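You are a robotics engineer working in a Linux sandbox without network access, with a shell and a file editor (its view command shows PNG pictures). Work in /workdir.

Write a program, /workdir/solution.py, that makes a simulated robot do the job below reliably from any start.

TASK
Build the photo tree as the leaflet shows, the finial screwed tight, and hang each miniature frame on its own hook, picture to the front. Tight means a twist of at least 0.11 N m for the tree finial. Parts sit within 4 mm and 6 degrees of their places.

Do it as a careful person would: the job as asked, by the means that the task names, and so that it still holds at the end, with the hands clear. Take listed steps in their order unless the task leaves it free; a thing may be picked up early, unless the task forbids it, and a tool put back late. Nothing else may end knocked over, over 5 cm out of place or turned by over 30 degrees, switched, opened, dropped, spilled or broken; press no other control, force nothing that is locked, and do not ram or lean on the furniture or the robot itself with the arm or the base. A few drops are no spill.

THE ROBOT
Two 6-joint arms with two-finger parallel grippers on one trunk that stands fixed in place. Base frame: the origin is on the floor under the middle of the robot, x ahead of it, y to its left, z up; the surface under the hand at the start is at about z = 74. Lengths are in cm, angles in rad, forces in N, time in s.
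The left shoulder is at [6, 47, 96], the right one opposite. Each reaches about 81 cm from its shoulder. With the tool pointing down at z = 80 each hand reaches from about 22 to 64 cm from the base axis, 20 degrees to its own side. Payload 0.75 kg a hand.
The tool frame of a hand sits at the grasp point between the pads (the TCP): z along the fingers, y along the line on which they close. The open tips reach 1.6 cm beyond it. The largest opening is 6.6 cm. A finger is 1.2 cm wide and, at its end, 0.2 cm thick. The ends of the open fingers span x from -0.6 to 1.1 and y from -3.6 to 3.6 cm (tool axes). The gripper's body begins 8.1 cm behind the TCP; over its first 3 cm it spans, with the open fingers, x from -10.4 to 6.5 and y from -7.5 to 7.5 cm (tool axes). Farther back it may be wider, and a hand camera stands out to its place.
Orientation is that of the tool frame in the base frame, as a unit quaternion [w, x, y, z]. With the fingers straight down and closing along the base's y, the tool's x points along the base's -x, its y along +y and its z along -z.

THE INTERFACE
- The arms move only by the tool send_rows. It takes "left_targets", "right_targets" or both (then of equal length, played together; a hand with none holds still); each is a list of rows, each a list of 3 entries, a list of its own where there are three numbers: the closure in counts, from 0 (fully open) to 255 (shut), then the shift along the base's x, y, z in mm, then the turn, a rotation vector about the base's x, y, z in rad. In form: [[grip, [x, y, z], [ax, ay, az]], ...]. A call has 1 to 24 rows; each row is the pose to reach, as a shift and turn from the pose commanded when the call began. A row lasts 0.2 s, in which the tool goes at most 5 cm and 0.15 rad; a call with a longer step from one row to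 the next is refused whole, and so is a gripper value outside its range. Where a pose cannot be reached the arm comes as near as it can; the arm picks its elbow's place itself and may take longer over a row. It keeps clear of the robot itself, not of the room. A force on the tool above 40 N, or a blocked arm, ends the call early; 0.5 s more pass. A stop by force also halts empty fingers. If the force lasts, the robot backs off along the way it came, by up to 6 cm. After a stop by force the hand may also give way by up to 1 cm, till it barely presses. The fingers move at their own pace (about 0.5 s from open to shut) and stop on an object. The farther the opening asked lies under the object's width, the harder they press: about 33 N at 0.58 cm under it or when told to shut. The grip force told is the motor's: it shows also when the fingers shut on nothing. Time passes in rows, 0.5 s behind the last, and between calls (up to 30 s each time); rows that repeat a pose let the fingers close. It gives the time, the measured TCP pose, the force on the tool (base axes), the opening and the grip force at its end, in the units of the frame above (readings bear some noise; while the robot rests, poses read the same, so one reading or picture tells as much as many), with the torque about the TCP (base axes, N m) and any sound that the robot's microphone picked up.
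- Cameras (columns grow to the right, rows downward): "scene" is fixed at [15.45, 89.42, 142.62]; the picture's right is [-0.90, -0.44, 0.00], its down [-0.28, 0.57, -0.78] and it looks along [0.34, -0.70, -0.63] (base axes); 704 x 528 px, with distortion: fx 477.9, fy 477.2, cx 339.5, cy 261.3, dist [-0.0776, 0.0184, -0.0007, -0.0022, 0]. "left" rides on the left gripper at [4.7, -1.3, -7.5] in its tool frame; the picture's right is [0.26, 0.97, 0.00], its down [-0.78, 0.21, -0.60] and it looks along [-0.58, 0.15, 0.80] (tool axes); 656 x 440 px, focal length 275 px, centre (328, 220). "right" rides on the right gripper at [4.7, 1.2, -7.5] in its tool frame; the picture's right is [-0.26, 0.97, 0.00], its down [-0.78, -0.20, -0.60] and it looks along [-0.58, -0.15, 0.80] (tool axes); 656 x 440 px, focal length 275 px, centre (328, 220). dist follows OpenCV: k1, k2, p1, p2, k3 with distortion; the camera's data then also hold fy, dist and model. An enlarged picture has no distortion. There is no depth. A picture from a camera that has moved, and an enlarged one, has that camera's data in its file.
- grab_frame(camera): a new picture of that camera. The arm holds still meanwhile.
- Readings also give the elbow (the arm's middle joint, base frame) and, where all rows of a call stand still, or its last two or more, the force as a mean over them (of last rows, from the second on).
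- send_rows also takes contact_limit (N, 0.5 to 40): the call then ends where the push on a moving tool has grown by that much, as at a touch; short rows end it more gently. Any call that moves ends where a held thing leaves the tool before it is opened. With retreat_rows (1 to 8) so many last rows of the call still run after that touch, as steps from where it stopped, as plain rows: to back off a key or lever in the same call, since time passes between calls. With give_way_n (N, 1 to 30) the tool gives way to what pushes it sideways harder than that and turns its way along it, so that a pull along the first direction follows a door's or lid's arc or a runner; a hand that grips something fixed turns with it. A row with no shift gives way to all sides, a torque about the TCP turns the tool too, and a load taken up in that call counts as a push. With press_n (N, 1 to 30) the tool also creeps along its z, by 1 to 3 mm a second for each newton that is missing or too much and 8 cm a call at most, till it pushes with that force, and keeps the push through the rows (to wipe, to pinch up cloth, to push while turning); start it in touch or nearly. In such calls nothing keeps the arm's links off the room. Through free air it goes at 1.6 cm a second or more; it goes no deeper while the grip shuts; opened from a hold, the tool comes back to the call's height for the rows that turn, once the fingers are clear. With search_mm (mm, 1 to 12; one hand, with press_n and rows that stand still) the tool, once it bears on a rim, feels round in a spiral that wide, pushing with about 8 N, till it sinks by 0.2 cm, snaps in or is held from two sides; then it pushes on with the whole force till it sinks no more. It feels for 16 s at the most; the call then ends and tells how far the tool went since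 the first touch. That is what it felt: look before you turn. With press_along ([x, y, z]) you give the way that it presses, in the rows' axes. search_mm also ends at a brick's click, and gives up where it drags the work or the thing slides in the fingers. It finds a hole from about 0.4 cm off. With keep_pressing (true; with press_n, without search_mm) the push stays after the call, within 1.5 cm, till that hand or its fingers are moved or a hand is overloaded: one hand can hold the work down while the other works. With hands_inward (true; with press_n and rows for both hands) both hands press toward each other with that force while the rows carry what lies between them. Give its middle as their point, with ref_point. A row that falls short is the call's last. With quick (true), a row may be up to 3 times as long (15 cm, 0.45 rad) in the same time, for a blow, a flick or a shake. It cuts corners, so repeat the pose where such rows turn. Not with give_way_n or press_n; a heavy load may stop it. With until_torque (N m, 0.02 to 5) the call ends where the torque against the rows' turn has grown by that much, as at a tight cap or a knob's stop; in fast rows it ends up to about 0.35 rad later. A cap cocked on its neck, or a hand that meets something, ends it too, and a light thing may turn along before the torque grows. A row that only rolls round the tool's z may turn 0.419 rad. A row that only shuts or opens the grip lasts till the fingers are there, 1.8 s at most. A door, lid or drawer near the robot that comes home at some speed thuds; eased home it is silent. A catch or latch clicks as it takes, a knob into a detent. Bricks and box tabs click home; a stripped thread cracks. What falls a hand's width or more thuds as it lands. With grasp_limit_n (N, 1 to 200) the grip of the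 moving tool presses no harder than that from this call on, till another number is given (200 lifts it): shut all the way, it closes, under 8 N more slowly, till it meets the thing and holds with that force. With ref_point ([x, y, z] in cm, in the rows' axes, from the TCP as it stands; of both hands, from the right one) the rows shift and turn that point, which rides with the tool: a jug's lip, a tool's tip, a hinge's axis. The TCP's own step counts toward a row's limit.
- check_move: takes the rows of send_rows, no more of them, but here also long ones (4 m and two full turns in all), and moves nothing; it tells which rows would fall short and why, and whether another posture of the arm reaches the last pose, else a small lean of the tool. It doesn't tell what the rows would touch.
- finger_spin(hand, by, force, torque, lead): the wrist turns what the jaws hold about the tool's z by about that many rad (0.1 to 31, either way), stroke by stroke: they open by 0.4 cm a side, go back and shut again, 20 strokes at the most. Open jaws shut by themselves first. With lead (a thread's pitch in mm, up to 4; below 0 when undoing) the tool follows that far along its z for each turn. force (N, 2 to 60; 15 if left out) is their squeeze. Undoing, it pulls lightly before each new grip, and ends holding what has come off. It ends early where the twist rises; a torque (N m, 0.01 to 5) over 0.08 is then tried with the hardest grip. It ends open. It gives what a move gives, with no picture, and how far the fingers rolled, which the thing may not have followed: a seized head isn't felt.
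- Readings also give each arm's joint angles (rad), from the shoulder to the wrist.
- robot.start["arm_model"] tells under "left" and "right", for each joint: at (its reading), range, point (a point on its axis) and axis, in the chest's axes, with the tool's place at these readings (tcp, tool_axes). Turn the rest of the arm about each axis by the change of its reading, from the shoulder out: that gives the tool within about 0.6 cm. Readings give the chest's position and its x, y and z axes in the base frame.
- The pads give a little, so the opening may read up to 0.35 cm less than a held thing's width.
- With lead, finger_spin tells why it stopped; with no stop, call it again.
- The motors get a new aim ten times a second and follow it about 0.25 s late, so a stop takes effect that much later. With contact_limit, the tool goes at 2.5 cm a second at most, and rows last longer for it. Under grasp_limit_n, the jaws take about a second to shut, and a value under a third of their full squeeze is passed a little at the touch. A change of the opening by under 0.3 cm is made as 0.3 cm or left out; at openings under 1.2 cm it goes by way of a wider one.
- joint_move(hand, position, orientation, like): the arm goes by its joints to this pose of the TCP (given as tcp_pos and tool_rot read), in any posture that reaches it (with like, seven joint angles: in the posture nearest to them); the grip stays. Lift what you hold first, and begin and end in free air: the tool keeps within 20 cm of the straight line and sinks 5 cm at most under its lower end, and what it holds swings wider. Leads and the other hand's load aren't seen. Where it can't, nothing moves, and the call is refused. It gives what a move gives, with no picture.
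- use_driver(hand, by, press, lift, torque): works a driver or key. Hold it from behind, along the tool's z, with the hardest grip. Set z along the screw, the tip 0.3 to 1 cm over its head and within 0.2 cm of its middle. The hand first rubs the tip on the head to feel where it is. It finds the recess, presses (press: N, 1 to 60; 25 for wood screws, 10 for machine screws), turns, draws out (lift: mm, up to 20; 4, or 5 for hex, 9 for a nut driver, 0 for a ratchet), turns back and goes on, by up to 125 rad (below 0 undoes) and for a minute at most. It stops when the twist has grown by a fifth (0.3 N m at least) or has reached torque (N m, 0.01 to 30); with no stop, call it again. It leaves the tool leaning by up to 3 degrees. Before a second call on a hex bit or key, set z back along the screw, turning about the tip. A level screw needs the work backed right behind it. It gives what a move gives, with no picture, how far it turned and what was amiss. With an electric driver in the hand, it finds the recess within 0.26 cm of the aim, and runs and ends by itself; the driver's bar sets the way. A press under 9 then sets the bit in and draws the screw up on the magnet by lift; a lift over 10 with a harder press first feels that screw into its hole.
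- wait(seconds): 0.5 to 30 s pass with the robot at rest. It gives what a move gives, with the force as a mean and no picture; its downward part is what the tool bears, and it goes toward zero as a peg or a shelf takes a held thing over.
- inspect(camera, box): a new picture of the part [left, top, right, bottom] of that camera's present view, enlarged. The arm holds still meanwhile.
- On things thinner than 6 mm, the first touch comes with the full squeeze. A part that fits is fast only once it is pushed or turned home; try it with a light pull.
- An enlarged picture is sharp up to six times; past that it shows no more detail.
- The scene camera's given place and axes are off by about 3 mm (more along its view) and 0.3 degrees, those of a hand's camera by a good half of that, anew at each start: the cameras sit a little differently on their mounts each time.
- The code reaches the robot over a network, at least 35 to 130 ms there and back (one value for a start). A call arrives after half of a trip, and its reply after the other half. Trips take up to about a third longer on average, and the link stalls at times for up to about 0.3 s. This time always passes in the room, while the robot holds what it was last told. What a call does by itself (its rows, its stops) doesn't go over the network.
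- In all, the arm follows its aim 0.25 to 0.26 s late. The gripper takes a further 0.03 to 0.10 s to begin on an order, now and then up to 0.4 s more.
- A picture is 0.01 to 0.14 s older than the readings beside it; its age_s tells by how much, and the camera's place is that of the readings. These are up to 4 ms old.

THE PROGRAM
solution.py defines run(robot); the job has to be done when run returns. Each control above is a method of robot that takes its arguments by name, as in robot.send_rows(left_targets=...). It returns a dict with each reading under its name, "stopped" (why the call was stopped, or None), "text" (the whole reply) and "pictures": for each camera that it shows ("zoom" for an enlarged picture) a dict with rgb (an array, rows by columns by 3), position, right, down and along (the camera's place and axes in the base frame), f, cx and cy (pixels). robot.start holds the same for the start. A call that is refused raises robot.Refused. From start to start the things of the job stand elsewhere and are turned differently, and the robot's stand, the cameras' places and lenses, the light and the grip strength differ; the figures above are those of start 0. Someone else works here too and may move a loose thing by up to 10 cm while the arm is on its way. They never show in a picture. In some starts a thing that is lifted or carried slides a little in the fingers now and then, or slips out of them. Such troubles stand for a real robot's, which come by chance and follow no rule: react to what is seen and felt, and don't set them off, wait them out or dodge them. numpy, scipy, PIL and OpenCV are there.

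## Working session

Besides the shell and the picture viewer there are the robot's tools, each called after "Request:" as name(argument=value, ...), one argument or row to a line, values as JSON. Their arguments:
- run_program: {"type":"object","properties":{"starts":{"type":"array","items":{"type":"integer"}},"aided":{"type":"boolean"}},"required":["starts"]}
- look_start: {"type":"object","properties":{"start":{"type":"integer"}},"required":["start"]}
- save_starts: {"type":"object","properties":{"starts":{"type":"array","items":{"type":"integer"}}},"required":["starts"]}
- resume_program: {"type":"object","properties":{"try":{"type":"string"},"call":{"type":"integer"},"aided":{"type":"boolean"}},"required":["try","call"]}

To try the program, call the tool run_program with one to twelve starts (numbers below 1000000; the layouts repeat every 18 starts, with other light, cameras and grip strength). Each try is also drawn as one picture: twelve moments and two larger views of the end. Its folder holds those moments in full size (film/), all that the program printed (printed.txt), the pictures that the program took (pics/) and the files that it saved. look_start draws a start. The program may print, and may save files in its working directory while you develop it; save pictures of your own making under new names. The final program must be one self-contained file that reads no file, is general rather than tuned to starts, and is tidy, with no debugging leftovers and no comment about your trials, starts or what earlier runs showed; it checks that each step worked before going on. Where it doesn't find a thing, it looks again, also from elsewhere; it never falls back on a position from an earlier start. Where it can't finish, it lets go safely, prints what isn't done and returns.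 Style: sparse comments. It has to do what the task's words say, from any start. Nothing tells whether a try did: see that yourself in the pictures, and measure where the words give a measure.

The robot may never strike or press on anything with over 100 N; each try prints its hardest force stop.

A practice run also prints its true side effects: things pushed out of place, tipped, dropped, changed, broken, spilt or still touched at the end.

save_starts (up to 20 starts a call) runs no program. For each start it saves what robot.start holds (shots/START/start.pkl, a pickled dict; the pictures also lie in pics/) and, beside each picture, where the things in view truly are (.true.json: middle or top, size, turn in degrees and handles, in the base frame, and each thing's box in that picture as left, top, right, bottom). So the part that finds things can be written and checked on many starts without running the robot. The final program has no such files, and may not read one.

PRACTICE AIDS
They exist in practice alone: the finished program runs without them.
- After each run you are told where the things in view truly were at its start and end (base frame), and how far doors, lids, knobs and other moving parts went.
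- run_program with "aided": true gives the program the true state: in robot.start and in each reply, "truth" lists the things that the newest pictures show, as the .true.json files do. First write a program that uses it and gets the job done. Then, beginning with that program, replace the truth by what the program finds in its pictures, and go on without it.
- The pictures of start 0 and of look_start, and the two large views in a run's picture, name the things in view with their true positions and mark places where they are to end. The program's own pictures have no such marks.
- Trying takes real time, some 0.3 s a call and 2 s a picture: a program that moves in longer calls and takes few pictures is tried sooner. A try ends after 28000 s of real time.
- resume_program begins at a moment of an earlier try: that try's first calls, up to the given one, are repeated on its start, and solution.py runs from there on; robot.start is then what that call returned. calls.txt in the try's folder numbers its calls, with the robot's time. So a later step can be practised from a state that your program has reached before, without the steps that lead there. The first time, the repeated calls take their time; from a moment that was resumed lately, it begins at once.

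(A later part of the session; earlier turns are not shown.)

```bash
cd /workdir && cat src/a_geom.py src/b_models.py src/c_parts.py
```

```text
"""Builds the photo tree with two soft arms, guided by fitting part models to camera edges."""
import contextlib
import itertools
from functools import cached_property, lru_cache

import cv2
import numpy as np
from scipy.linalg import block_diag
from scipy.optimize import linear_sum_assignment, lsq_linear
from scipy.spatial import ConvexHull, cKDTree
from scipy.spatial.distance import cdist
from scipy.spatial.transform import Rotation

# Lengths are in cm. Poses are 4x4 matrices. A part's own axes: x right, y back, z up.
TABLE = 74.0
X, Y, Z = np.eye(3)
DEG = np.pi / 180
RANDOM = np.random.default_rng(0)


class Trouble(Exception):
    """A step did not work."""


class Stopped(Trouble):
    """The robot ended a move early."""


class Missing(Trouble):
    """A thing is not where it was thought to be."""


# ---------------------------------------------------------------- geometry

def rot(v):
    return cv2.Rodrigues(np.asarray(v, float))[0]


def rotvec(R):
    return Rotation.from_matrix(R[:3, :3]).as_rotvec()


def pose(p=(0, 0, 0), R=None):
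    T = np.eye(4)
    T[:3, 3] = p
    if R is not None:
        T[:3, :3] = R[:3, :3]
    return T


def shift(x=0.0, y=0.0, z=0.0):
    return pose((x, y, z))


def turn(axis, degrees):
    return pose(R=rot(np.asarray(axis) * degrees * DEG))


def inv(T):
    return pose(-T[:3, :3].T @ T[:3, 3], T[:3, :3].T)


def apply(T, P):
    return np.asarray(P, float) @ T[:3, :3].T + T[:3, 3]


def norm(v):
    return np.linalg.norm(v, axis=-1)


def unit(v):
    return v / (norm(v)[..., None] + 1e-12)


def gap(A, B):
    """Shift and turn, in base axes, that lead from pose B to pose A."""
    return np.r_[A[:3, 3] - B[:3, 3], rotvec(A[:3, :3] @ B[:3, :3].T)]


def nudged(T, d):
    return pose(T[:3, 3] + d[:3], rot(d[3:]) @ T[:3, :3])


def skew(v):
    return np.array([[0, -v[2], v[1]], [v[2], 0, -v[0]], [-v[1], v[0], 0]])


def adjoint(T):
    A = np.zeros((6, 6))
    A[:3, :3] = A[3:, 3:] = T[:3, :3]
    A[:3, 3:] = skew(T[:3, 3]) @ T[:3, :3]
    return A


def yaw_of(T):
    return np.arctan2(T[1, 0], T[0, 0]) / DEG


def tilt_of(T):
    return np.arccos(np.clip(T[2, 2], -1, 1)) / DEG


def wrap(degrees, period=360.0):
    return (degrees + period / 2) % period - period / 2


def levelled(T):
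    return pose(T[:3, 3]) @ turn(Z, yaw_of(T))


def pointing(p, z, y=None):
    """A pose at p whose z axis runs along z, and whose y axis is as near to y as it can be."""
    z = unit(np.asarray(z, float))
    x = unit(np.cross(np.eye(3)[abs(z).argmin()] if y is None else y, z))
    return pose(p, np.c_[x, np.cross(z, x), z])


def grid(*axes):
    return np.array(list(itertools.product(*axes)), float)


# ---------------------------------------------------------------- shapes

# Mean and spread of each stuff's brightness, redness and yellowness, taking the table as neutral.
STUFFS = {"mark": (-1.0, 0, 0, 0.6, 0.3, 0.3), "table": (-0.1, 0, 0, 0.3, 0.03, 0.04), "wood": (-0.42, 0.15, 0.25, 0.3, 0.04, 0.065),
          "marble": (0.1, -0.02, -0.11, 0.3, 0.03, 0.04), "bark": (-1.0, 0.28, 0.35, 0.22, 0.06, 0.08),
          "iron": (-1.05, -0.01, -0.02, 0.28, 0.07, 0.1), "brass": (-0.55, 0.23, 0.58, 0.3, 0.08, 0.16),
          "steel": (-0.4, -0.03, -0.12, 0.3, 0.04, 0.06), "hand": (-1.3, 0, -0.05, 0.4, 0.07, 0.1),
          "red": (-0.72, 0.75, 0.47, 0.3, 0.18, 0.12), "blue": (-0.69, -0.18, -0.67, 0.3, 0.1, 0.2),
          "green": (-0.73, -0.41, 0.19, 0.3, 0.15, 0.08), "yellow": (-0.48, 0.21, 0.71, 0.3, 0.05, 0.15),
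          "white": (-0.05, -0.01, -0.08, 0.3, 0.03, 0.045), "purple": (-0.56, 0.25, -0.35, 0.3, 0.06, 0.15)}
VIEWS = np.array([(np.sqrt(1 - z * z) * np.cos(2.4 * i), np.sqrt(1 - z * z) * np.sin(2.4 * i), z)
                  for i, z in enumerate(np.linspace(-0.995, 0.995, 240))])


class Solid:
    """A convex piece. Edges of faces whose normal is in `seams` are joints, not outlines."""

    def __init__(self, points, stuff, seams=(), creases=True, drawn=True):
        hull = ConvexHull(points)
        self.points, self.stuff = hull.points[hull.vertices], stuff
        self.triangles = hull.points[hull.simplices]
        self.planes = hull.equations[np.unique(hull.equations.round(4), axis=0, return_index=True)[1]]
        self.edges = []
        normals = hull.equations[:, :3]
        for i, k in itertools.product(range(len(normals) if drawn else 0), range(3)):
            j = hull.neighbors[i, k]
            bend = normals[i] @ normals[j]
            if j > i and bend < 0.9999 and all(max(normals[i] @ s, normals[j] @ s) < 0.999 for s in seams):
                a, b = hull.points[np.delete(hull.simplices[i], k)]
                self.edges.append(np.r_[a, b, normals[i], normals[j], creases and bend < 0.85])

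    def surface(self, spacing):
        out = []
        for corners in self.triangles:
            n = int(norm(corners - np.roll(corners, 1, 0)).max() / spacing) + 1
            ij = np.array(np.triu_indices(n + 1)).T
            out.append(np.c_[ij[:, 0], ij[:, 1] - ij[:, 0], n - ij[:, 1]] / n @ corners)
        P = np.vstack([self.points] + out)
        return P[np.unique(np.floor(P / spacing), axis=0, return_index=True)[1]]


def box(size, centre, stuff, **kw):
    return Solid(grid(*[(-0.5, 0.5)] * 3) * size + centre, stuff, **kw)


def rod(a, b, ra, rb, stuff, n=12, ends=(False, False), **kw):
    a, b = np.array(a, float), np.array(b, float)
    axis = unit(b - a)
    u = unit(np.cross(axis, Y if abs(axis[1]) < 0.9 else X))
    t = (np.arange(n) + 0.5) * 2 * np.pi / n
    ring = np.outer(np.cos(t), u) + np.outer(np.sin(t), np.cross(axis, u))
    seams = [s for s, shown in zip((-axis, axis), ends) if not shown]
    return Solid(np.vstack([a + ra * ring, b + rb * ring]), stuff, seams, **kw)


def wire(points, radius, stuff):
    return [rod(a, b, radius, radius, stuff) for a, b in zip(points, points[1:])]


def drum(z0, z1, r0, r1, stuff, n=32, ends=(True, True), **kw):
    return rod(Z * z0, Z * z1, r0, r1, stuff, n, ends, **kw)


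def lathe(profile, stuff, n):
    t = np.arange(n) * 2 * np.pi / n
    return Solid(np.vstack([np.c_[r * np.cos(t), r * np.sin(t), np.full(n, z)] for r, z in profile]), stuff, creases=False)


def outline(corners, normal):
    """Edges drawn on a face, such as the rim of a hole."""
    corners = np.array(corners, float)
    return [np.r_[a, b, normal, normal, 1] for a, b in zip(corners, np.roll(corners, -1, 0))]


def rectangle(w, d, centre, normal=Z):
    u, v = (X, Y) if abs(normal[2]) else (X, Z)
    corners = [centre + u * i * w / 2 + v * j * d / 2 for i, j in ((1, 1), (-1, 1), (-1, -1), (1, -1))]
    return outline(corners, normal)


class Model:
    def __init__(self, solids, marks=(), spacing=0.5):
        self.solids, self.spacing = solids, spacing
        E = np.array([e for s in solids for e in s.edges] + list(marks)).reshape(-1, 13)
        self.stuff = np.array([list(STUFFS).index(s.stuff) for s in solids for _ in s.edges] + [0] * len(marks), int)
        self.a, self.b, self.n1, self.n2, self.crease = E[:, :3], E[:, 3:6], E[:, 6:9], E[:, 9:12], E[:, 12] > 0
        self.points = np.vstack([s.points for s in solids])
        self.low, self.high = self.points.min(0), self.points.max(0)
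        self.centre = (self.low + self.high) / 2
        self.radius = norm(self.points - self.centre).max()
        self.planes = np.vstack([s.planes for s in solids])
        self.first = np.cumsum([0] + [len(s.planes) for s in solids[:-1]])

    @cached_property
    def cloud(self):
        return np.vstack([s.surface(self.spacing) for s in self.solids])

    def edges_from(self, eye, step):
        """Points `step` rad apart on the edges that face the eye, with each one's direction and edge number."""
        front1, front2 = (((eye - self.a) * n).sum(1) > 0 for n in (self.n1, self.n2))
        k = np.flatnonzero((front1 != front2) | (front1 & front2 & self.crease))
        along = self.b[k] - self.a[k]
        middle = self.a[k] + along / 2 - eye
        length = np.minimum(norm(np.cross(along, unit(middle))) / norm(middle), 800 * step) + 1e-9
        at = np.arange(step / 2, length.sum(), step)
        i = np.searchsorted(np.cumsum(length), at)
        return self.b[k[i]] - along[i] * ((np.cumsum(length)[i] - at) / length[i])[:, None], unit(along[i]), k[i]

    @cached_property
    def contours(self):
        """From each of the VIEWS: edge points, their directions, the way outward (zero off the outline), their stuff."""
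        out = []
        for view in VIEWS:
            eye = self.centre + 100 * view
            P, along, edge = self.edges_from(eye, self.radius / 3000)
            k = np.flatnonzero(~self.hides(eye, P))
            k = k[np.linspace(0, len(k) - 1, 64).astype(int)]
            across = unit(np.cross(along[k], view))
            left, right = (self.hides(eye, 2 * (P[k] + side * across) - eye) for side in (-0.1, 0.1))
            out.append((P[k], along[k], across * (left * 1 - right)[:, None], self.stuff[edge[k]]))
        return [np.array(column) for column in zip(*out)]

    def hides(self, eye, P, grow=0.0, skin=0.03):
        """Which points lie behind or in the model, as seen from the eye (all in the model's axes)."""
        ray = unit(P - eye)
        near = norm(np.cross(self.centre - eye, ray)) < self.radius + 2 * grow
        hidden = np.zeros(len(P), bool)
        if near.any():
            N = self.planes[:, :3]
            start = N @ eye + self.planes[:, 3] - grow + 0.012
            rate = ray[near] @ N.T
            t = -start / np.where(abs(rate) < 1e-9, 1e-9, rate)
            enter = np.maximum.reduceat(np.where(rate <= -1e-9, t, 0), self.first, 1)
            leave = np.minimum.reduceat(np.where(rate > -1e-9, t, 1e9), self.first, 1)
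            reach = norm(P[near] - eye)[:, None] - skin
            hidden[near] = (enter < np.minimum(leave, reach)).any(1)
        return hidden

    def depth(self, P):
        """Roughly how far points lie outside the model (negative inside)."""
        return np.maximum.reduceat(P @ self.planes[:, :3].T + self.planes[:, 3], self.first, 1).min(1)

    def clearance(self, P, limit):
        near = ((P > self.low - limit) & (P < self.high + limit)).all(1)
        return min(limit, self.depth(P[near]).min()) if near.any() else limit


# ---------------------------------------------------------------- the kit and the hands

KNOTS = {"long": ((4.11, 0.82), (11.23, 2.38), (14.0, 2.6)),
         "middle": ((3.08, 0.8), (7.76, 2.38), (9.5, 2.6)),
         "short": ((2.09, 0.73), (4.24, 2.38), (5.0, 2.6))}
TRUNK_TOP, HUB_TOP, FOOT_TOP, BOARD_TOP, BAIL_TOP = 6.3, 1.2, 2.0, 0.6, 7.85
SLOT_Y, SLOT_DEPTH = -4.2, 0.8
TRUNK_SPOTS = {"lower trunk": (9.5, 3.5), "upper trunk": (9.5, 10.5), "threaded trunk": (9.5, -3.5)}
SEATS = {"long": (-10, 0), "middle": (-4, 4), "short": (2, 8.5)}
HOLDERS = grid((1.05, 9.57), (-8.33, 0, 8.33))[:, ::-1]
PLATE_SPOT = (0, -7.5)
# From the leaflet: each frame's branch and side (-1 is left, seen from the front).
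HOOKS = {"red": ("long", -1), "blue": ("long", 1), "green": ("middle", -1), "yellow": ("middle", 1),
         "white": ("short", -1), "purple": ("short", 1)}
# What each piece of the stem goes onto, at what height, and how deep.
STACK = {"lower trunk": ("foot", FOOT_TOP, 1.6), "long": ("lower trunk", TRUNK_TOP, 2.8),
         "upper trunk": ("lower trunk", TRUNK_TOP + HUB_TOP, 1.6), "middle": ("upper trunk", TRUNK_TOP, 2.8),
         "threaded trunk": ("upper trunk", TRUNK_TOP + HUB_TOP, 1.6), "short": ("threaded trunk", TRUNK_TOP, 2.2)}
ORDER = [*STACK, "plate", "finial", *HOOKS]


def tenon(z0, z1):
    square = grid((-1, 1), (-1, 1))
    rings = ((0.45, z0), (0.45, z1 - 0.2), (0.31, z1))
    return Solid(np.vstack([np.c_[square * r, np.full(4, z)] for r, z in rings]), "brass")


def trunk_model(threaded):
    wood = [drum(0, 2.0, 1.094, 1.093, "bark", ends=(True, False)),
            drum(2.0, 3.9, 1.093, 0.978, "bark", ends=(False, False)),
            drum(3.9, TRUNK_TOP, 0.978, 1.086, "bark", ends=(False, True))]
    stud = [tenon(TRUNK_TOP, 7.47), drum(7.47, 8.47, 0.29, 0.29, "steel", 16, (False, True))]
    return Model(wood + (stud if threaded else [tenon(TRUNK_TOP, 9.1)]), rectangle(0.98, 0.98, 0 * Z, -Z))


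def branch_model(knots):
    solids = [box((2.19, 2.19, HUB_TOP), Z * HUB_TOP / 2, "iron")]
    for side in (-1, 1):
        x, z = side * knots[-1][0], knots[-1][1]
        solids += wire([(side * 0.9, 0, 0.6)] + [(side * a, 0, b) for a, b in knots], 0.345, "iron")
        solids += wire([(x, 0, z), (x, -2.2, z), (x, -2.6, z + 0.5)], 0.19, "brass")
    return Model(solids, rectangle(0.98, 0.98, Z * HUB_TOP) + rectangle(0.98, 0.98, 0 * Z, -Z))


def frame_model(colour):
    bail = [(-0.8, 0, 5.8), (-1.0, 0, 6.87), (0, 0, BAIL_TOP), (1.0, 0, 6.87), (0.8, 0, 5.8)]
    return Model([box((5.2, 0.94, 5.8), Z * 2.9, colour)] + wire(bail, 0.12, "brass"),
                 rectangle(4.05, 4.65, np.array([0, -0.47, 2.9]), -Y))


def board_model(depth, blocks):
    solids = [box(size, (x, y, BOARD_TOP + size[2] / 2), "wood") for size, (x, y) in blocks]
    return Model([box((25, depth, BOARD_TOP), Z * BOARD_TOP / 2, "wood")] + solids, spacing=0.7)


FOOT = Model([lathe(((6.99, 0), (6.99, 1.86), (6.85, FOOT_TOP)), "marble", 72), tenon(FOOT_TOP, 3.6)],
             rectangle(6.12, 0.48, np.array([0, SLOT_Y, FOOT_TOP])))
FINIAL = Model([drum(0, 1.11, 0.8, 0.8, "brass", ends=(True, False)), drum(2.95, 3.0, 0.76, 0.7, "brass", ends=(False, True)),
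                lathe(((0.8, 1.11), (1.29, 1.49), (1.29, 2.54), (0.7, 3.0)), "brass", 32)], spacing=0.3)
PLATE = Model([box((6.0, 0.36, 2.8), Z * 1.4, "brass")])
PLAIN_TRUNK, THREADED_TRUNK = trunk_model(False), trunk_model(True)
BRANCHES = {name: branch_model(knots) for name, knots in KNOTS.items()}
FRAMES = {colour: frame_model(colour) for colour in HOOKS}
BRANCH_BOARD = board_model(31, [((1.55, 1.55, 1.2), at) for at in SEATS.values()])
FRAME_BOARD = board_model(24, [((6.4, 2.2, 0.97), at) for at in HOLDERS] + [((7.2, 1.6, 0.8), PLATE_SPOT)])

FINGER = np.array([[.81, 0, 1.65], [-.17, 0, 1.62], [.81, .19, 1.65], [-.17, .19, 1.62],
                   [2.3, .52, -4], [-2.6, .67, -5], [1.92, 2.72, -4], [-2.6, 3.0, -5]])
KNUCKLE = np.array([[x, y, z] for y in (0.6, 2.9) for x, z in (
    (2.0, -3.9), (2.7, -4.3), (3.0, -5.0), (2.8, -5.7), (2.0, -8.1), (-3.6, -8.1), (-3.0, -4.6))])
PINCH = np.array([0.32, 0.0, 1.15])
OPEN = 6.59
PALM = [box((6.6, 15.0, 3.0), (0.2, 0, -9.6), "hand", drawn=False),
        box((7.0, 7.0, 8.0), (0, 0, -14.5), "hand", drawn=False),
        box((8.4, 5.2, 6.0), (-6.2, 0, -11.1), "hand", drawn=False)]


@lru_cache(maxsize=None)
def finger_model(opening):
    return Model([Solid((shape + Y * opening / 2) * (1, side, 1), "hand", creases=False, drawn=shape is FINGER)
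                  for side in (-1, 1) for shape in (FINGER, KNUCKLE)], spacing=0.8)


@lru_cache(maxsize=None)
def palm_model(side):
    return Model(PALM + [box((3.2, 2.4, 2.6), (5.0, -1.35 * side, -8.2), "hand", drawn=False)], spacing=1.2)


LINK = Model([drum(-4, 36, 4.5, 4.5, "hand", 8, drawn=False)])
PLATFORM = Model([box((45, 126, 23), (-5.2, 0, 71.5), "hand", drawn=False)])
TABLE_TOP = Model([box((122, 74, 14), (0, 37, -7), "table", drawn=False)])
# The space behind the frame board, where the leaflet leans, from the middle of the table's front edge.
LEAFLET = Model([Solid(np.array([(x, y, z) for x in (-6, 61) for y, z in ((39, 0), (74, 0), (50, 28), (74, 28))]),
                       "mark", drawn=False)])
```

```bash
cd /workdir && cat src/d_state.py src/e_vision.py src/e_wide.py
```

```text
# ---------------------------------------------------------------- what is known, and how well

class Belief:
    """One Kalman filter over the poses of all things and the hidden errors of arms and cameras."""

    def __init__(self):
        self.nodes, self.cov = [], np.zeros((0, 0))

    def add(self, node, sigma):
        self.nodes.append(node)
        self.cov = block_diag(self.cov, np.diag(np.square(sigma)))
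        return slice(len(self.cov) - len(sigma), len(self.cov))

    def root(self):
        power, axes = np.linalg.eigh(self.cov)
        return axes * np.sqrt(np.maximum(power, 0))

    def nudge(self, d):
        for node in self.nodes:
            node.nudge(d[node.at])

    def fade(self, at, keep, sigma):
        self.cov[at] *= keep
        self.cov[:, at] *= keep
        self.cov[at, at] += np.diag(np.square(sigma))


def spread(across, up, lean, spin):
    return np.array([across, across, up, lean * DEG, lean * DEG, spin * DEG])


class Thing:
    """A part or a camera. Its pose is kept relative to what carries it."""

    def __init__(self, belief, name, model, parent, local, sigma):
        self.belief, self.name, self.model, self.parent, self.local = belief, name, model, parent, local
        self.at, self.white = belief.add(self, sigma), None

    @property
    def T(self):
        return self.parent.T @ self.local if self.parent else self.local

    def axes(self):
        return adjoint(pose(self.T[:3, 3], self.parent.T if self.parent else None))

    def jacobian(self):
        """The twist about the base's origin that a change of the filter's state gives to this thing."""
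        J = self.parent.jacobian() if self.parent else np.zeros((6, len(self.belief.cov)))
        J[:, self.at] += self.axes()
        return J

    def nudge(self, d):
        self.local = nudged(self.local, d)

    def put(self, parent, local, sigma):
        self.parent, self.local = parent, local
        self.belief.fade(self.at, 0, sigma)

    def loosen(self, sigma, pivot=None):
        """Add doubt, along the carrier's axes; it may have turned about the pivot, a point of the carrier."""
        A = (np.eye(6) if pivot is None else adjoint(pose(pivot - self.local[:3, 3]))) * sigma
        self.belief.cov[self.at, self.at] += A @ A.T

    def pass_to(self, parent, sigma):
        """Change the carrier, keeping the pose and what is known of it."""
        J = self.jacobian() - (parent.jacobian() if parent else 0)
        self.parent, self.local = parent, inv(parent.T) @ self.T if parent else self.T
        F = np.eye(J.shape[1])
        F[self.at] = np.linalg.solve(self.axes(), J)
        self.belief.cov = F @ self.belief.cov @ F.T
        self.loosen(sigma)

    def doubt(self, other, point):
        """Standard deviation, in the worst direction, of one of its points relative to another thing."""
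        J = np.c_[np.eye(3), -skew(apply(self.T, point))] @ (self.jacobian() - other.jacobian())
        return np.sqrt(np.linalg.eigvalsh(J @ self.belief.cov @ J.T)[-1])


# ---------------------------------------------------------------- fitting models to pictures

OPPONENT = np.array([[1 / 3, 1 / 3, 1 / 3], [0.8, -0.8, 0], [0.4, 0.4, -0.8]], np.float32)


def pick(image, pixels, layer=...):
    u = np.clip(pixels + 0.5, 0, np.array(image.shape[:-3:-1]) - 1).astype(int)
    return image[layer, u[..., 1], u[..., 0]]


class Lens:
    """How a camera sees, with the models of what stands in its way."""

    def __init__(self, shot, eye, blockers=()):
        self.eye, self.T, self.f, self.blockers = eye, eye.T, shot["f"], list(blockers)
        self.middle = np.array([shot["cx"], shot["cy"]]) - 0.5
        self.size, self.barrel = np.array(shot["rgb"].shape[1::-1]), shot.get("dist", [0])[0]

    def project(self, P):
        Q = (P - self.T[:3, 3]) @ self.T[:3, :3]
        z = np.maximum(Q[..., 2], 1e-3)
        u = Q[..., :2] / z[..., None]
        if self.barrel:
            u = u * (1 + self.barrel * np.minimum(norm(u), 1) ** 2)[..., None]
        return u * self.f + self.middle, z

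    def rays(self, pixels):
        pixels = np.asarray(pixels, float)
        return np.concatenate([(pixels - self.middle) / self.f, np.ones_like(pixels[..., :1])], -1) @ self.T[:3, :3].T

    def shows(self, P, things=()):
        u, z = self.project(P)
        seen = (z > 2) & (u > 4).all(1) & (u < self.size - 5).all(1)
        for model, T, grow in self.blockers + [(t.model, t.T, 0.0) for t in things]:
            if seen.any():
                seen[seen] = ~model.hides(apply(inv(T), self.T[:3, 3]), apply(inv(T), P[seen]), grow)
        return seen


class Picture(Lens):
    def __init__(self, shot, eye, blockers):
        super().__init__(shot, eye, blockers)
        self.rgb = shot["rgb"]
        smooth = cv2.GaussianBlur(self.rgb.astype(np.float32), (0, 0), 0.8) @ OPPONENT.T
        grain = np.median(norm(smooth[::3, 2::3] - smooth[::3, :-2:3])) / 2
        self.image = smooth / max(grain, 0.3)

    @lru_cache(maxsize=8)
    def edge_maps(self, shrink):
        """Edge strength by direction, eight of them, on a shrunk and softened picture."""
        image = cv2.resize(self.image, None, fx=1 / shrink, fy=1 / shrink, interpolation=cv2.INTER_AREA)
        gx, gy = (cv2.Sobel(image, cv2.CV_32F, *d) / 8 for d in ((1, 0), (0, 1)))
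        maps = []
        for angle in np.arange(8) * np.pi / 8:
            c, s = np.cos(angle), np.sin(angle)
            g = np.maximum(norm(gx * c + gy * s) - 2 * norm(gy * c - gx * s), 0).astype(np.float32)
            g = cv2.dilate(g * g / (g * g + 16), np.ones((3, 3)))
            maps.append(np.pad(cv2.GaussianBlur(g, (0, 0), 1.2), 1))
        return np.array(maps)

    def edge_score(self, pixels, normals, shrink):
        way = np.round(np.arctan2(normals[..., 1], normals[..., 0]) * 8 / np.pi).astype(int) % 8
        return pick(self.edge_maps(shrink), (pixels + 0.5) / shrink + 0.5, way)


class Sight:
    """Points along the edges of one thing that a picture should show."""

    def __init__(self, picture, thing, things, step=5):
        self.picture, self.thing, T = picture, thing, thing.T
        P, along, _ = thing.model.edges_from(apply(inv(T), picture.T[:3, 3]), step / picture.f)
        seen = picture.shows(apply(T, P), things)
        self.P = P[seen]
        self.u = picture.project(apply(T, self.P))[0]
        self.tangent = unit(picture.project(apply(T, self.P + 0.01 * along[seen]))[0] - self.u)
        self.normal = self.tangent[:, ::-1] * (1, -1)
        self.match = np.zeros(len(self.P))

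    def slopes(self, directions):
        """How far the points move along these picture directions, per twist of the thing about its origin."""
        picture, T = self.picture, self.thing.T
        W = apply(T, self.P)
        u, z = picture.project(W)
        g = np.c_[directions * picture.f, -((u - picture.middle) * directions).sum(1)] / z[:, None]
        g = g @ picture.T[:3, :3].T
        return np.c_[g, np.cross(W - T[:3, 3], g)]

    def chain(self):
        return adjoint(pose(-self.thing.T[:3, 3])) @ (self.thing.jacobian() - self.picture.eye.jacobian())

    def probe(self, reach):
        """Candidate edges on the normal through each point."""
        steps = np.arange(-reach - 2, reach + 3)
        profile = 0
        for slide in (-2, 0, 2):
            at = ((self.u + slide * self.tangent)[:, None] + steps[:, None] * self.normal[:, None]).astype(np.float32)
            profile += cv2.remap(self.picture.image, at, None, cv2.INTER_LINEAR, borderMode=cv2.BORDER_REPLICATE) / 3
        g = norm(profile[:, 2:] - profile[:, :-2]) / 2
        before, here, after = g[:, :-2], g[:, 1:-1], g[:, 2:]
        self.strength = np.where((here >= before) & (here > after) & (here > 1.2), here ** 2 / (here ** 2 + 9), 0)
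        self.offset = steps[2:-2] + np.clip((before - after) / np.minimum(2 * (before + after) - 4 * here, -1e-6), -.5, .5)

    def evidence(self, width):
        """Information on the thing's twist, capped by what the model's own errors allow."""
        u = self.picture.project(apply(self.thing.T, self.P))[0]
        miss = self.offset - ((u - self.u) * self.normal).sum(1)[:, None]
        weight = self.strength * np.exp(-0.5 * (miss / width) ** 2)
        best = np.arange(len(u)), weight.argmax(1)
        self.match, J = weight[best], self.slopes(self.normal)
        weighted = J.T * self.match / (2 * max(width, 1.0) ** 2)
        A, g = weighted @ J, weighted @ miss[best]
        centre = apply(self.thing.T, self.P.mean(0))
        ray = centre - self.picture.T[:3, 3]
        move = adjoint(pose(centre - self.thing.T[:3, 3]))
        floor = move @ block_diag(np.eye(3) * 0.01 ** 2 + np.outer(ray, ray) * 0.005 ** 2, np.eye(3) * 0.003 ** 2) @ move.T
        cap = np.linalg.inv(np.eye(6) + A @ floor)
        return cap @ A, cap @ g


def sights_of(picture, targets, things, step=5):
    picture.T = picture.eye.T
    return [s for s in (Sight(picture, t, things, step) for t in targets) if len(s.P) >= 6]


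def lock_on(picture, sights, root):
    """Coarse alignment: the draw from the present doubt that lays the most model edges on picture edges."""
    motion = np.concatenate([np.stack([s.slopes(np.tile(d, (len(s.P), 1))) for d in np.eye(2)], 1) @ (s.chain() @ root)
                             for s in sights])
    some = RANDOM.permutation(len(motion))[:400]
    motion, u, normal = motion[some], *(np.vstack([getattr(s, a) for s in sights])[some] for a in ("u", "normal"))
    _, size, modes = np.linalg.svd(motion.reshape(2 * len(some), -1) / np.sqrt(len(some)), full_matrices=False)
    n = min(int((size > 1.5).sum()), 8)
    if not n:
        return np.zeros(len(root)), 3 * size[0] + 2
    flat = (motion @ modes[:n].T).reshape(-1, n).T
    shrink = int(np.clip(size[0] / 7, 1, 5))
    draws = RANDOM.normal(size=(4000, n)) * 1.2
    draws[0] = 0
    for jitter in (5, 3.5, 2.5, 1.5, 1, 0):
        score = picture.edge_score(u + (draws @ flat).reshape(len(draws), -1, 2), normal, shrink).mean(1)
        best = draws[np.argsort(0.003 * (draws ** 2).sum(1) - score)[:30]]
        noise = RANDOM.normal(size=(800, n)) * np.minimum(jitter * shrink / size[:n], 0.8)
        draws = np.vstack([best, best[RANDOM.integers(30, size=800)] + noise])
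    return best[0] @ modes[:n], 4.0 * shrink + 2


def fit(belief, picture, targets, things, least=0.3):
    """Update the belief from one picture. Returns how well each target's edges were found, from 0 to 1."""
    sights = sights_of(picture, targets, things)
    if not sights:
        return {}
    root = belief.root()
    y, reach = lock_on(picture, sights, root)
    belief.nudge(root @ y)
    for reach in (reach, max(reach / 2, 4), 4, 3):
        sights = sights_of(picture, targets, things)
        for s in sights:
            s.probe(int(reach) + 1)
        chains = [s.chain() @ root for s in sights]
        for width in np.maximum(reach * np.array([0.5, 0.35, 0.25]), 1.0):
            H, pull = np.eye(len(y)), -y
            for s, chain in zip(sights, chains):
                A, g = s.evidence(width)
                if s.match.mean() > least or reach > 3:
                    H += chain.T @ A @ chain
                    pull = pull + chain.T @ g
            d = np.linalg.solve(H, pull)
            belief.nudge(root @ d)
            picture.T, y = picture.eye.T, y + d
    belief.cov = root @ np.linalg.solve(H, root.T)
    return {s.thing: s for s in sights}


# ---------------------------------------------------------------- searching a picture for a part

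class Search:
    """Scores poses of a model by the edges and colours of one picture, leaving out what known things cover."""

    def __init__(self, picture, things, area):
        self.picture, self.area, self.maps = picture, area, {}
        self.eye = picture.T[:3, 3]
        self.scale = picture.f / np.median(norm(area[picture.shows(area)] - self.eye))
        tall = [(t.model, t.T, 0) for t in things if t.kind not in ("board", "foot")]
        self.free = self.uncovered(picture.blockers + tall + [(PLATFORM, np.eye(4), 0)])
        rgb = cv2.GaussianBlur(picture.rgb.astype(np.float32), (0, 0), 0.8)
        r, g, b = np.moveaxis(rgb / self.table_colour(rgb, things), -1, 0)
        bright = (r + g + b) / 3 + 0.1
        self.tint = np.stack([np.log(bright), (r - g) / bright, ((r + g) / 2 - b) / bright], -1)

    def table_colour(self, rgb, things):
        """Exposure differs from picture to picture, but the hue of the table stays, once a wide view has shown it."""
        picture, eye = self.picture, self.picture.eye
        rays = picture.rays(RANDOM.uniform(0, picture.size, (4000, 2)))
        floor = self.eye + rays * ((TABLE - self.eye[2]) / np.minimum(rays[:, 2:], -1e-3))
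        floor = floor[(abs(floor[:, :2] - (55, 3)) < (25, 55)).all(1)]
        floor = floor[picture.shows(floor, things)]
        if len(floor) < 40:
            return rgb.mean((0, 1))
        bare = pick(rgb.transpose(2, 0, 1), picture.project(floor)[0]).T + 1
        if eye.white is None:
            eye.white = unit(np.median(bare[bare.sum(1) >= np.median(bare.sum(1))], 0))
        alike = bare[norm(unit(bare) - eye.white) < 0.03]
        return eye.white * (np.percentile(norm(alike), 75) if len(alike) > 40 else 1.4 * np.percentile(norm(bare), 75))

    def uncovered(self, shapes):
        free = np.ones(self.picture.size[::-1], np.uint8)
        for model, T, _ in shapes:
            for solid in model.solids:
                u, z = self.picture.project(apply(T, solid.points if len(solid.points) > 8 else solid.surface(5)))
                if (z > 0.5).sum() > 2:
                    cv2.fillConvexPoly(free, cv2.convexHull(np.clip(u[z > 0.5], -9999, 9999).astype(np.int32)), 0)
        free[[0, -1]] = free[:, [0, -1]] = 0
        return cv2.erode(free, np.ones((3, 3)), iterations=int(0.15 * self.scale) + 1)

    @lru_cache(maxsize=16)
    def chance(self, stuff):
        """Per pixel, the chance that it shows this stuff rather than table, board or anything else."""
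        odds = {name: np.exp(-0.5 * (((self.tint - STUFFS[name][:3]) / STUFFS[name][3:]) ** 2).sum(-1)) / np.prod(STUFFS[name][3:])
                for name in {stuff, "table", "wood"}}
        return (odds[stuff] / (sum(odds.values()) + 8)).astype(np.float32)

    @lru_cache(maxsize=4)
    def layers(self, model, grow):
        plain = np.array([self.chance(list(STUFFS)[k]) for k in np.unique(model.stuff)])
        return plain, np.array([cv2.GaussianBlur(cv2.dilate(layer, np.ones((2 * grow + 1,) * 2)), (0, 0), 0.5 + grow / 2) for layer in plain])

    def score(self, model, T, slop, every=1):
        """From 0 to 1 for each pose; `slop` is how far off, in cm, an edge may be."""
        R, p = T[:, :3, :3].astype(np.float32), T[:, None, :3, 3].astype(np.float32)
        view = ((self.eye - p - (R @ model.centre)[:, None]) @ R)[:, 0] @ VIEWS.T
        P, along, out, stuff = (column[:, ::every][view.argmax(1)] for column in model.contours)
        u, ahead, beside = (self.picture.project(Q @ R.transpose(0, 2, 1) + p)[0] for Q in (P, P + along, P + out))
        edge = self.picture.edge_score(u, (ahead - u)[..., ::-1] * (1, -1), max(round(slop * self.scale / 2.5), 1))
        plain, grown = self.layers(model, int(slop * self.scale * 0.6 + 0.5))
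        layer = np.searchsorted(np.unique(model.stuff), stuff)
        inside = pick(grown, u - 0.15 * (beside - u), layer)
        outside = pick(plain, u + (0.2 + 1.2 * slop) * (beside - u), layer) * out.any(-1)
        seen = pick(self.free, u)
        unseen = np.maximum(0.8 - seen.mean(1), 0)
        return ((seen * (edge + inside * (1 - outside)) / 2).mean(1) + 0.3 * unseen) / (seen.mean(1) + unseen)

    def guesses(self, model, rests, yaws, count):
        """These resting poses, turned and moved so that a point of the outline meets the border of a patch of its stuff."""
        main = np.bincount(model.contours[3].ravel()).argmax()
        blob = (self.chance(list(STUFFS)[main]) > 0.5).astype(np.uint8)
        rays = self.picture.rays(np.argwhere((blob > cv2.erode(blob, None)) & (self.free > 0))[:, ::-1])
        spots = self.eye + rays * ((TABLE + 1.5 - self.eye[2]) / np.minimum(rays[:, 2:], -1e-3))
        rays = rays[cKDTree(self.area[:, :2]).query(spots[:, :2])[0] < 4]
        if not len(rays):
            return np.array(rests)
        rays, T = RANDOM.choice(rays, count), RANDOM.choice(rests, count)
        R = Rotation.from_rotvec(np.outer(RANDOM.uniform(*yaws, count) * DEG, Z)).as_matrix() @ T[:, :3, :3]
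        view, k = (-(rays[:, None] @ R)[:, 0] @ VIEWS.T).argmax(1), RANDOM.integers(64, size=count)
        point = (R @ model.contours[0][view, k, :, None])[..., 0]
        T[:, :3, :3], T[:, :3, 3] = R, self.eye - point + rays * ((TABLE + T[:, 2, 3] + point[:, 2] - self.eye[2]) / rays[:, 2])[:, None]
        return T[model.contours[3][view, k] == main]


def climb(searches, model, T, slop, loose):
    """Improve the most promising of these poses. Returns those at distinct places with their scores, best first."""
    def rate(poses, slop, every=1):
        return np.mean([search.score(model, poses, slop, every) for search in searches], 0)

    T = T[np.argsort(-rate(T, slop, 4))[:1200]]
    T = T[np.argsort(-rate(T, slop))[:100]]
    lever = np.array([norm(np.cross(model.points - model.centre, axis)).max() for axis in np.eye(3)])
    up, lowest = T[:, 2, :3], T[:, 2, 3] + (T[:, 2, :3] @ model.points[::5].T).min(1)
    for slop, keep in ((slop, 50), (slop * 0.6, 25), (slop * 0.35, 20), (slop * 0.2, 20)):
        for _ in range(7):
            d = RANDOM.normal(size=(len(T), 12, 6)) * np.linspace(0, slop, 12)[:, None] / np.r_[1, 1, 1, lever]
            d *= 1 if loose else np.array([1, 1, 0, 0, 0, 1])
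            step = np.tile(np.eye(4), (len(T), 12, 1, 1))
            step[..., :3, :3] = Rotation.from_rotvec(d[..., 3:].reshape(-1, 3)).as_matrix().reshape(len(T), 12, 3, 3)
            step[..., :3, 3] = d[..., :3] + model.centre - step[..., :3, :3] @ model.centre
            tries = T[:, None] @ step
            floats = tries[..., 2, 3] + (tries[..., 2, :3] @ model.points[::5].T).min(-1) - lowest[:, None]
            score = rate(tries.reshape(-1, 4, 4), slop).reshape(len(T), 12)
            score -= 0.01 * floats ** 2 + 0.15 * norm(tries[..., 2, :3] - up[:, None]) ** 2
            T, score = tries[np.arange(len(T)), score.argmax(1)], score.max(1)
        T, score, up, lowest = (column[np.argsort(-score)[:keep]] for column in (T, score, up, lowest))
    centres = T[:, :3] @ np.r_[model.centre, 1]
    return [(T[i], score[i]) for i in range(len(T)) if (norm(centres[:i] - centres[i]) > 2).all()]
```

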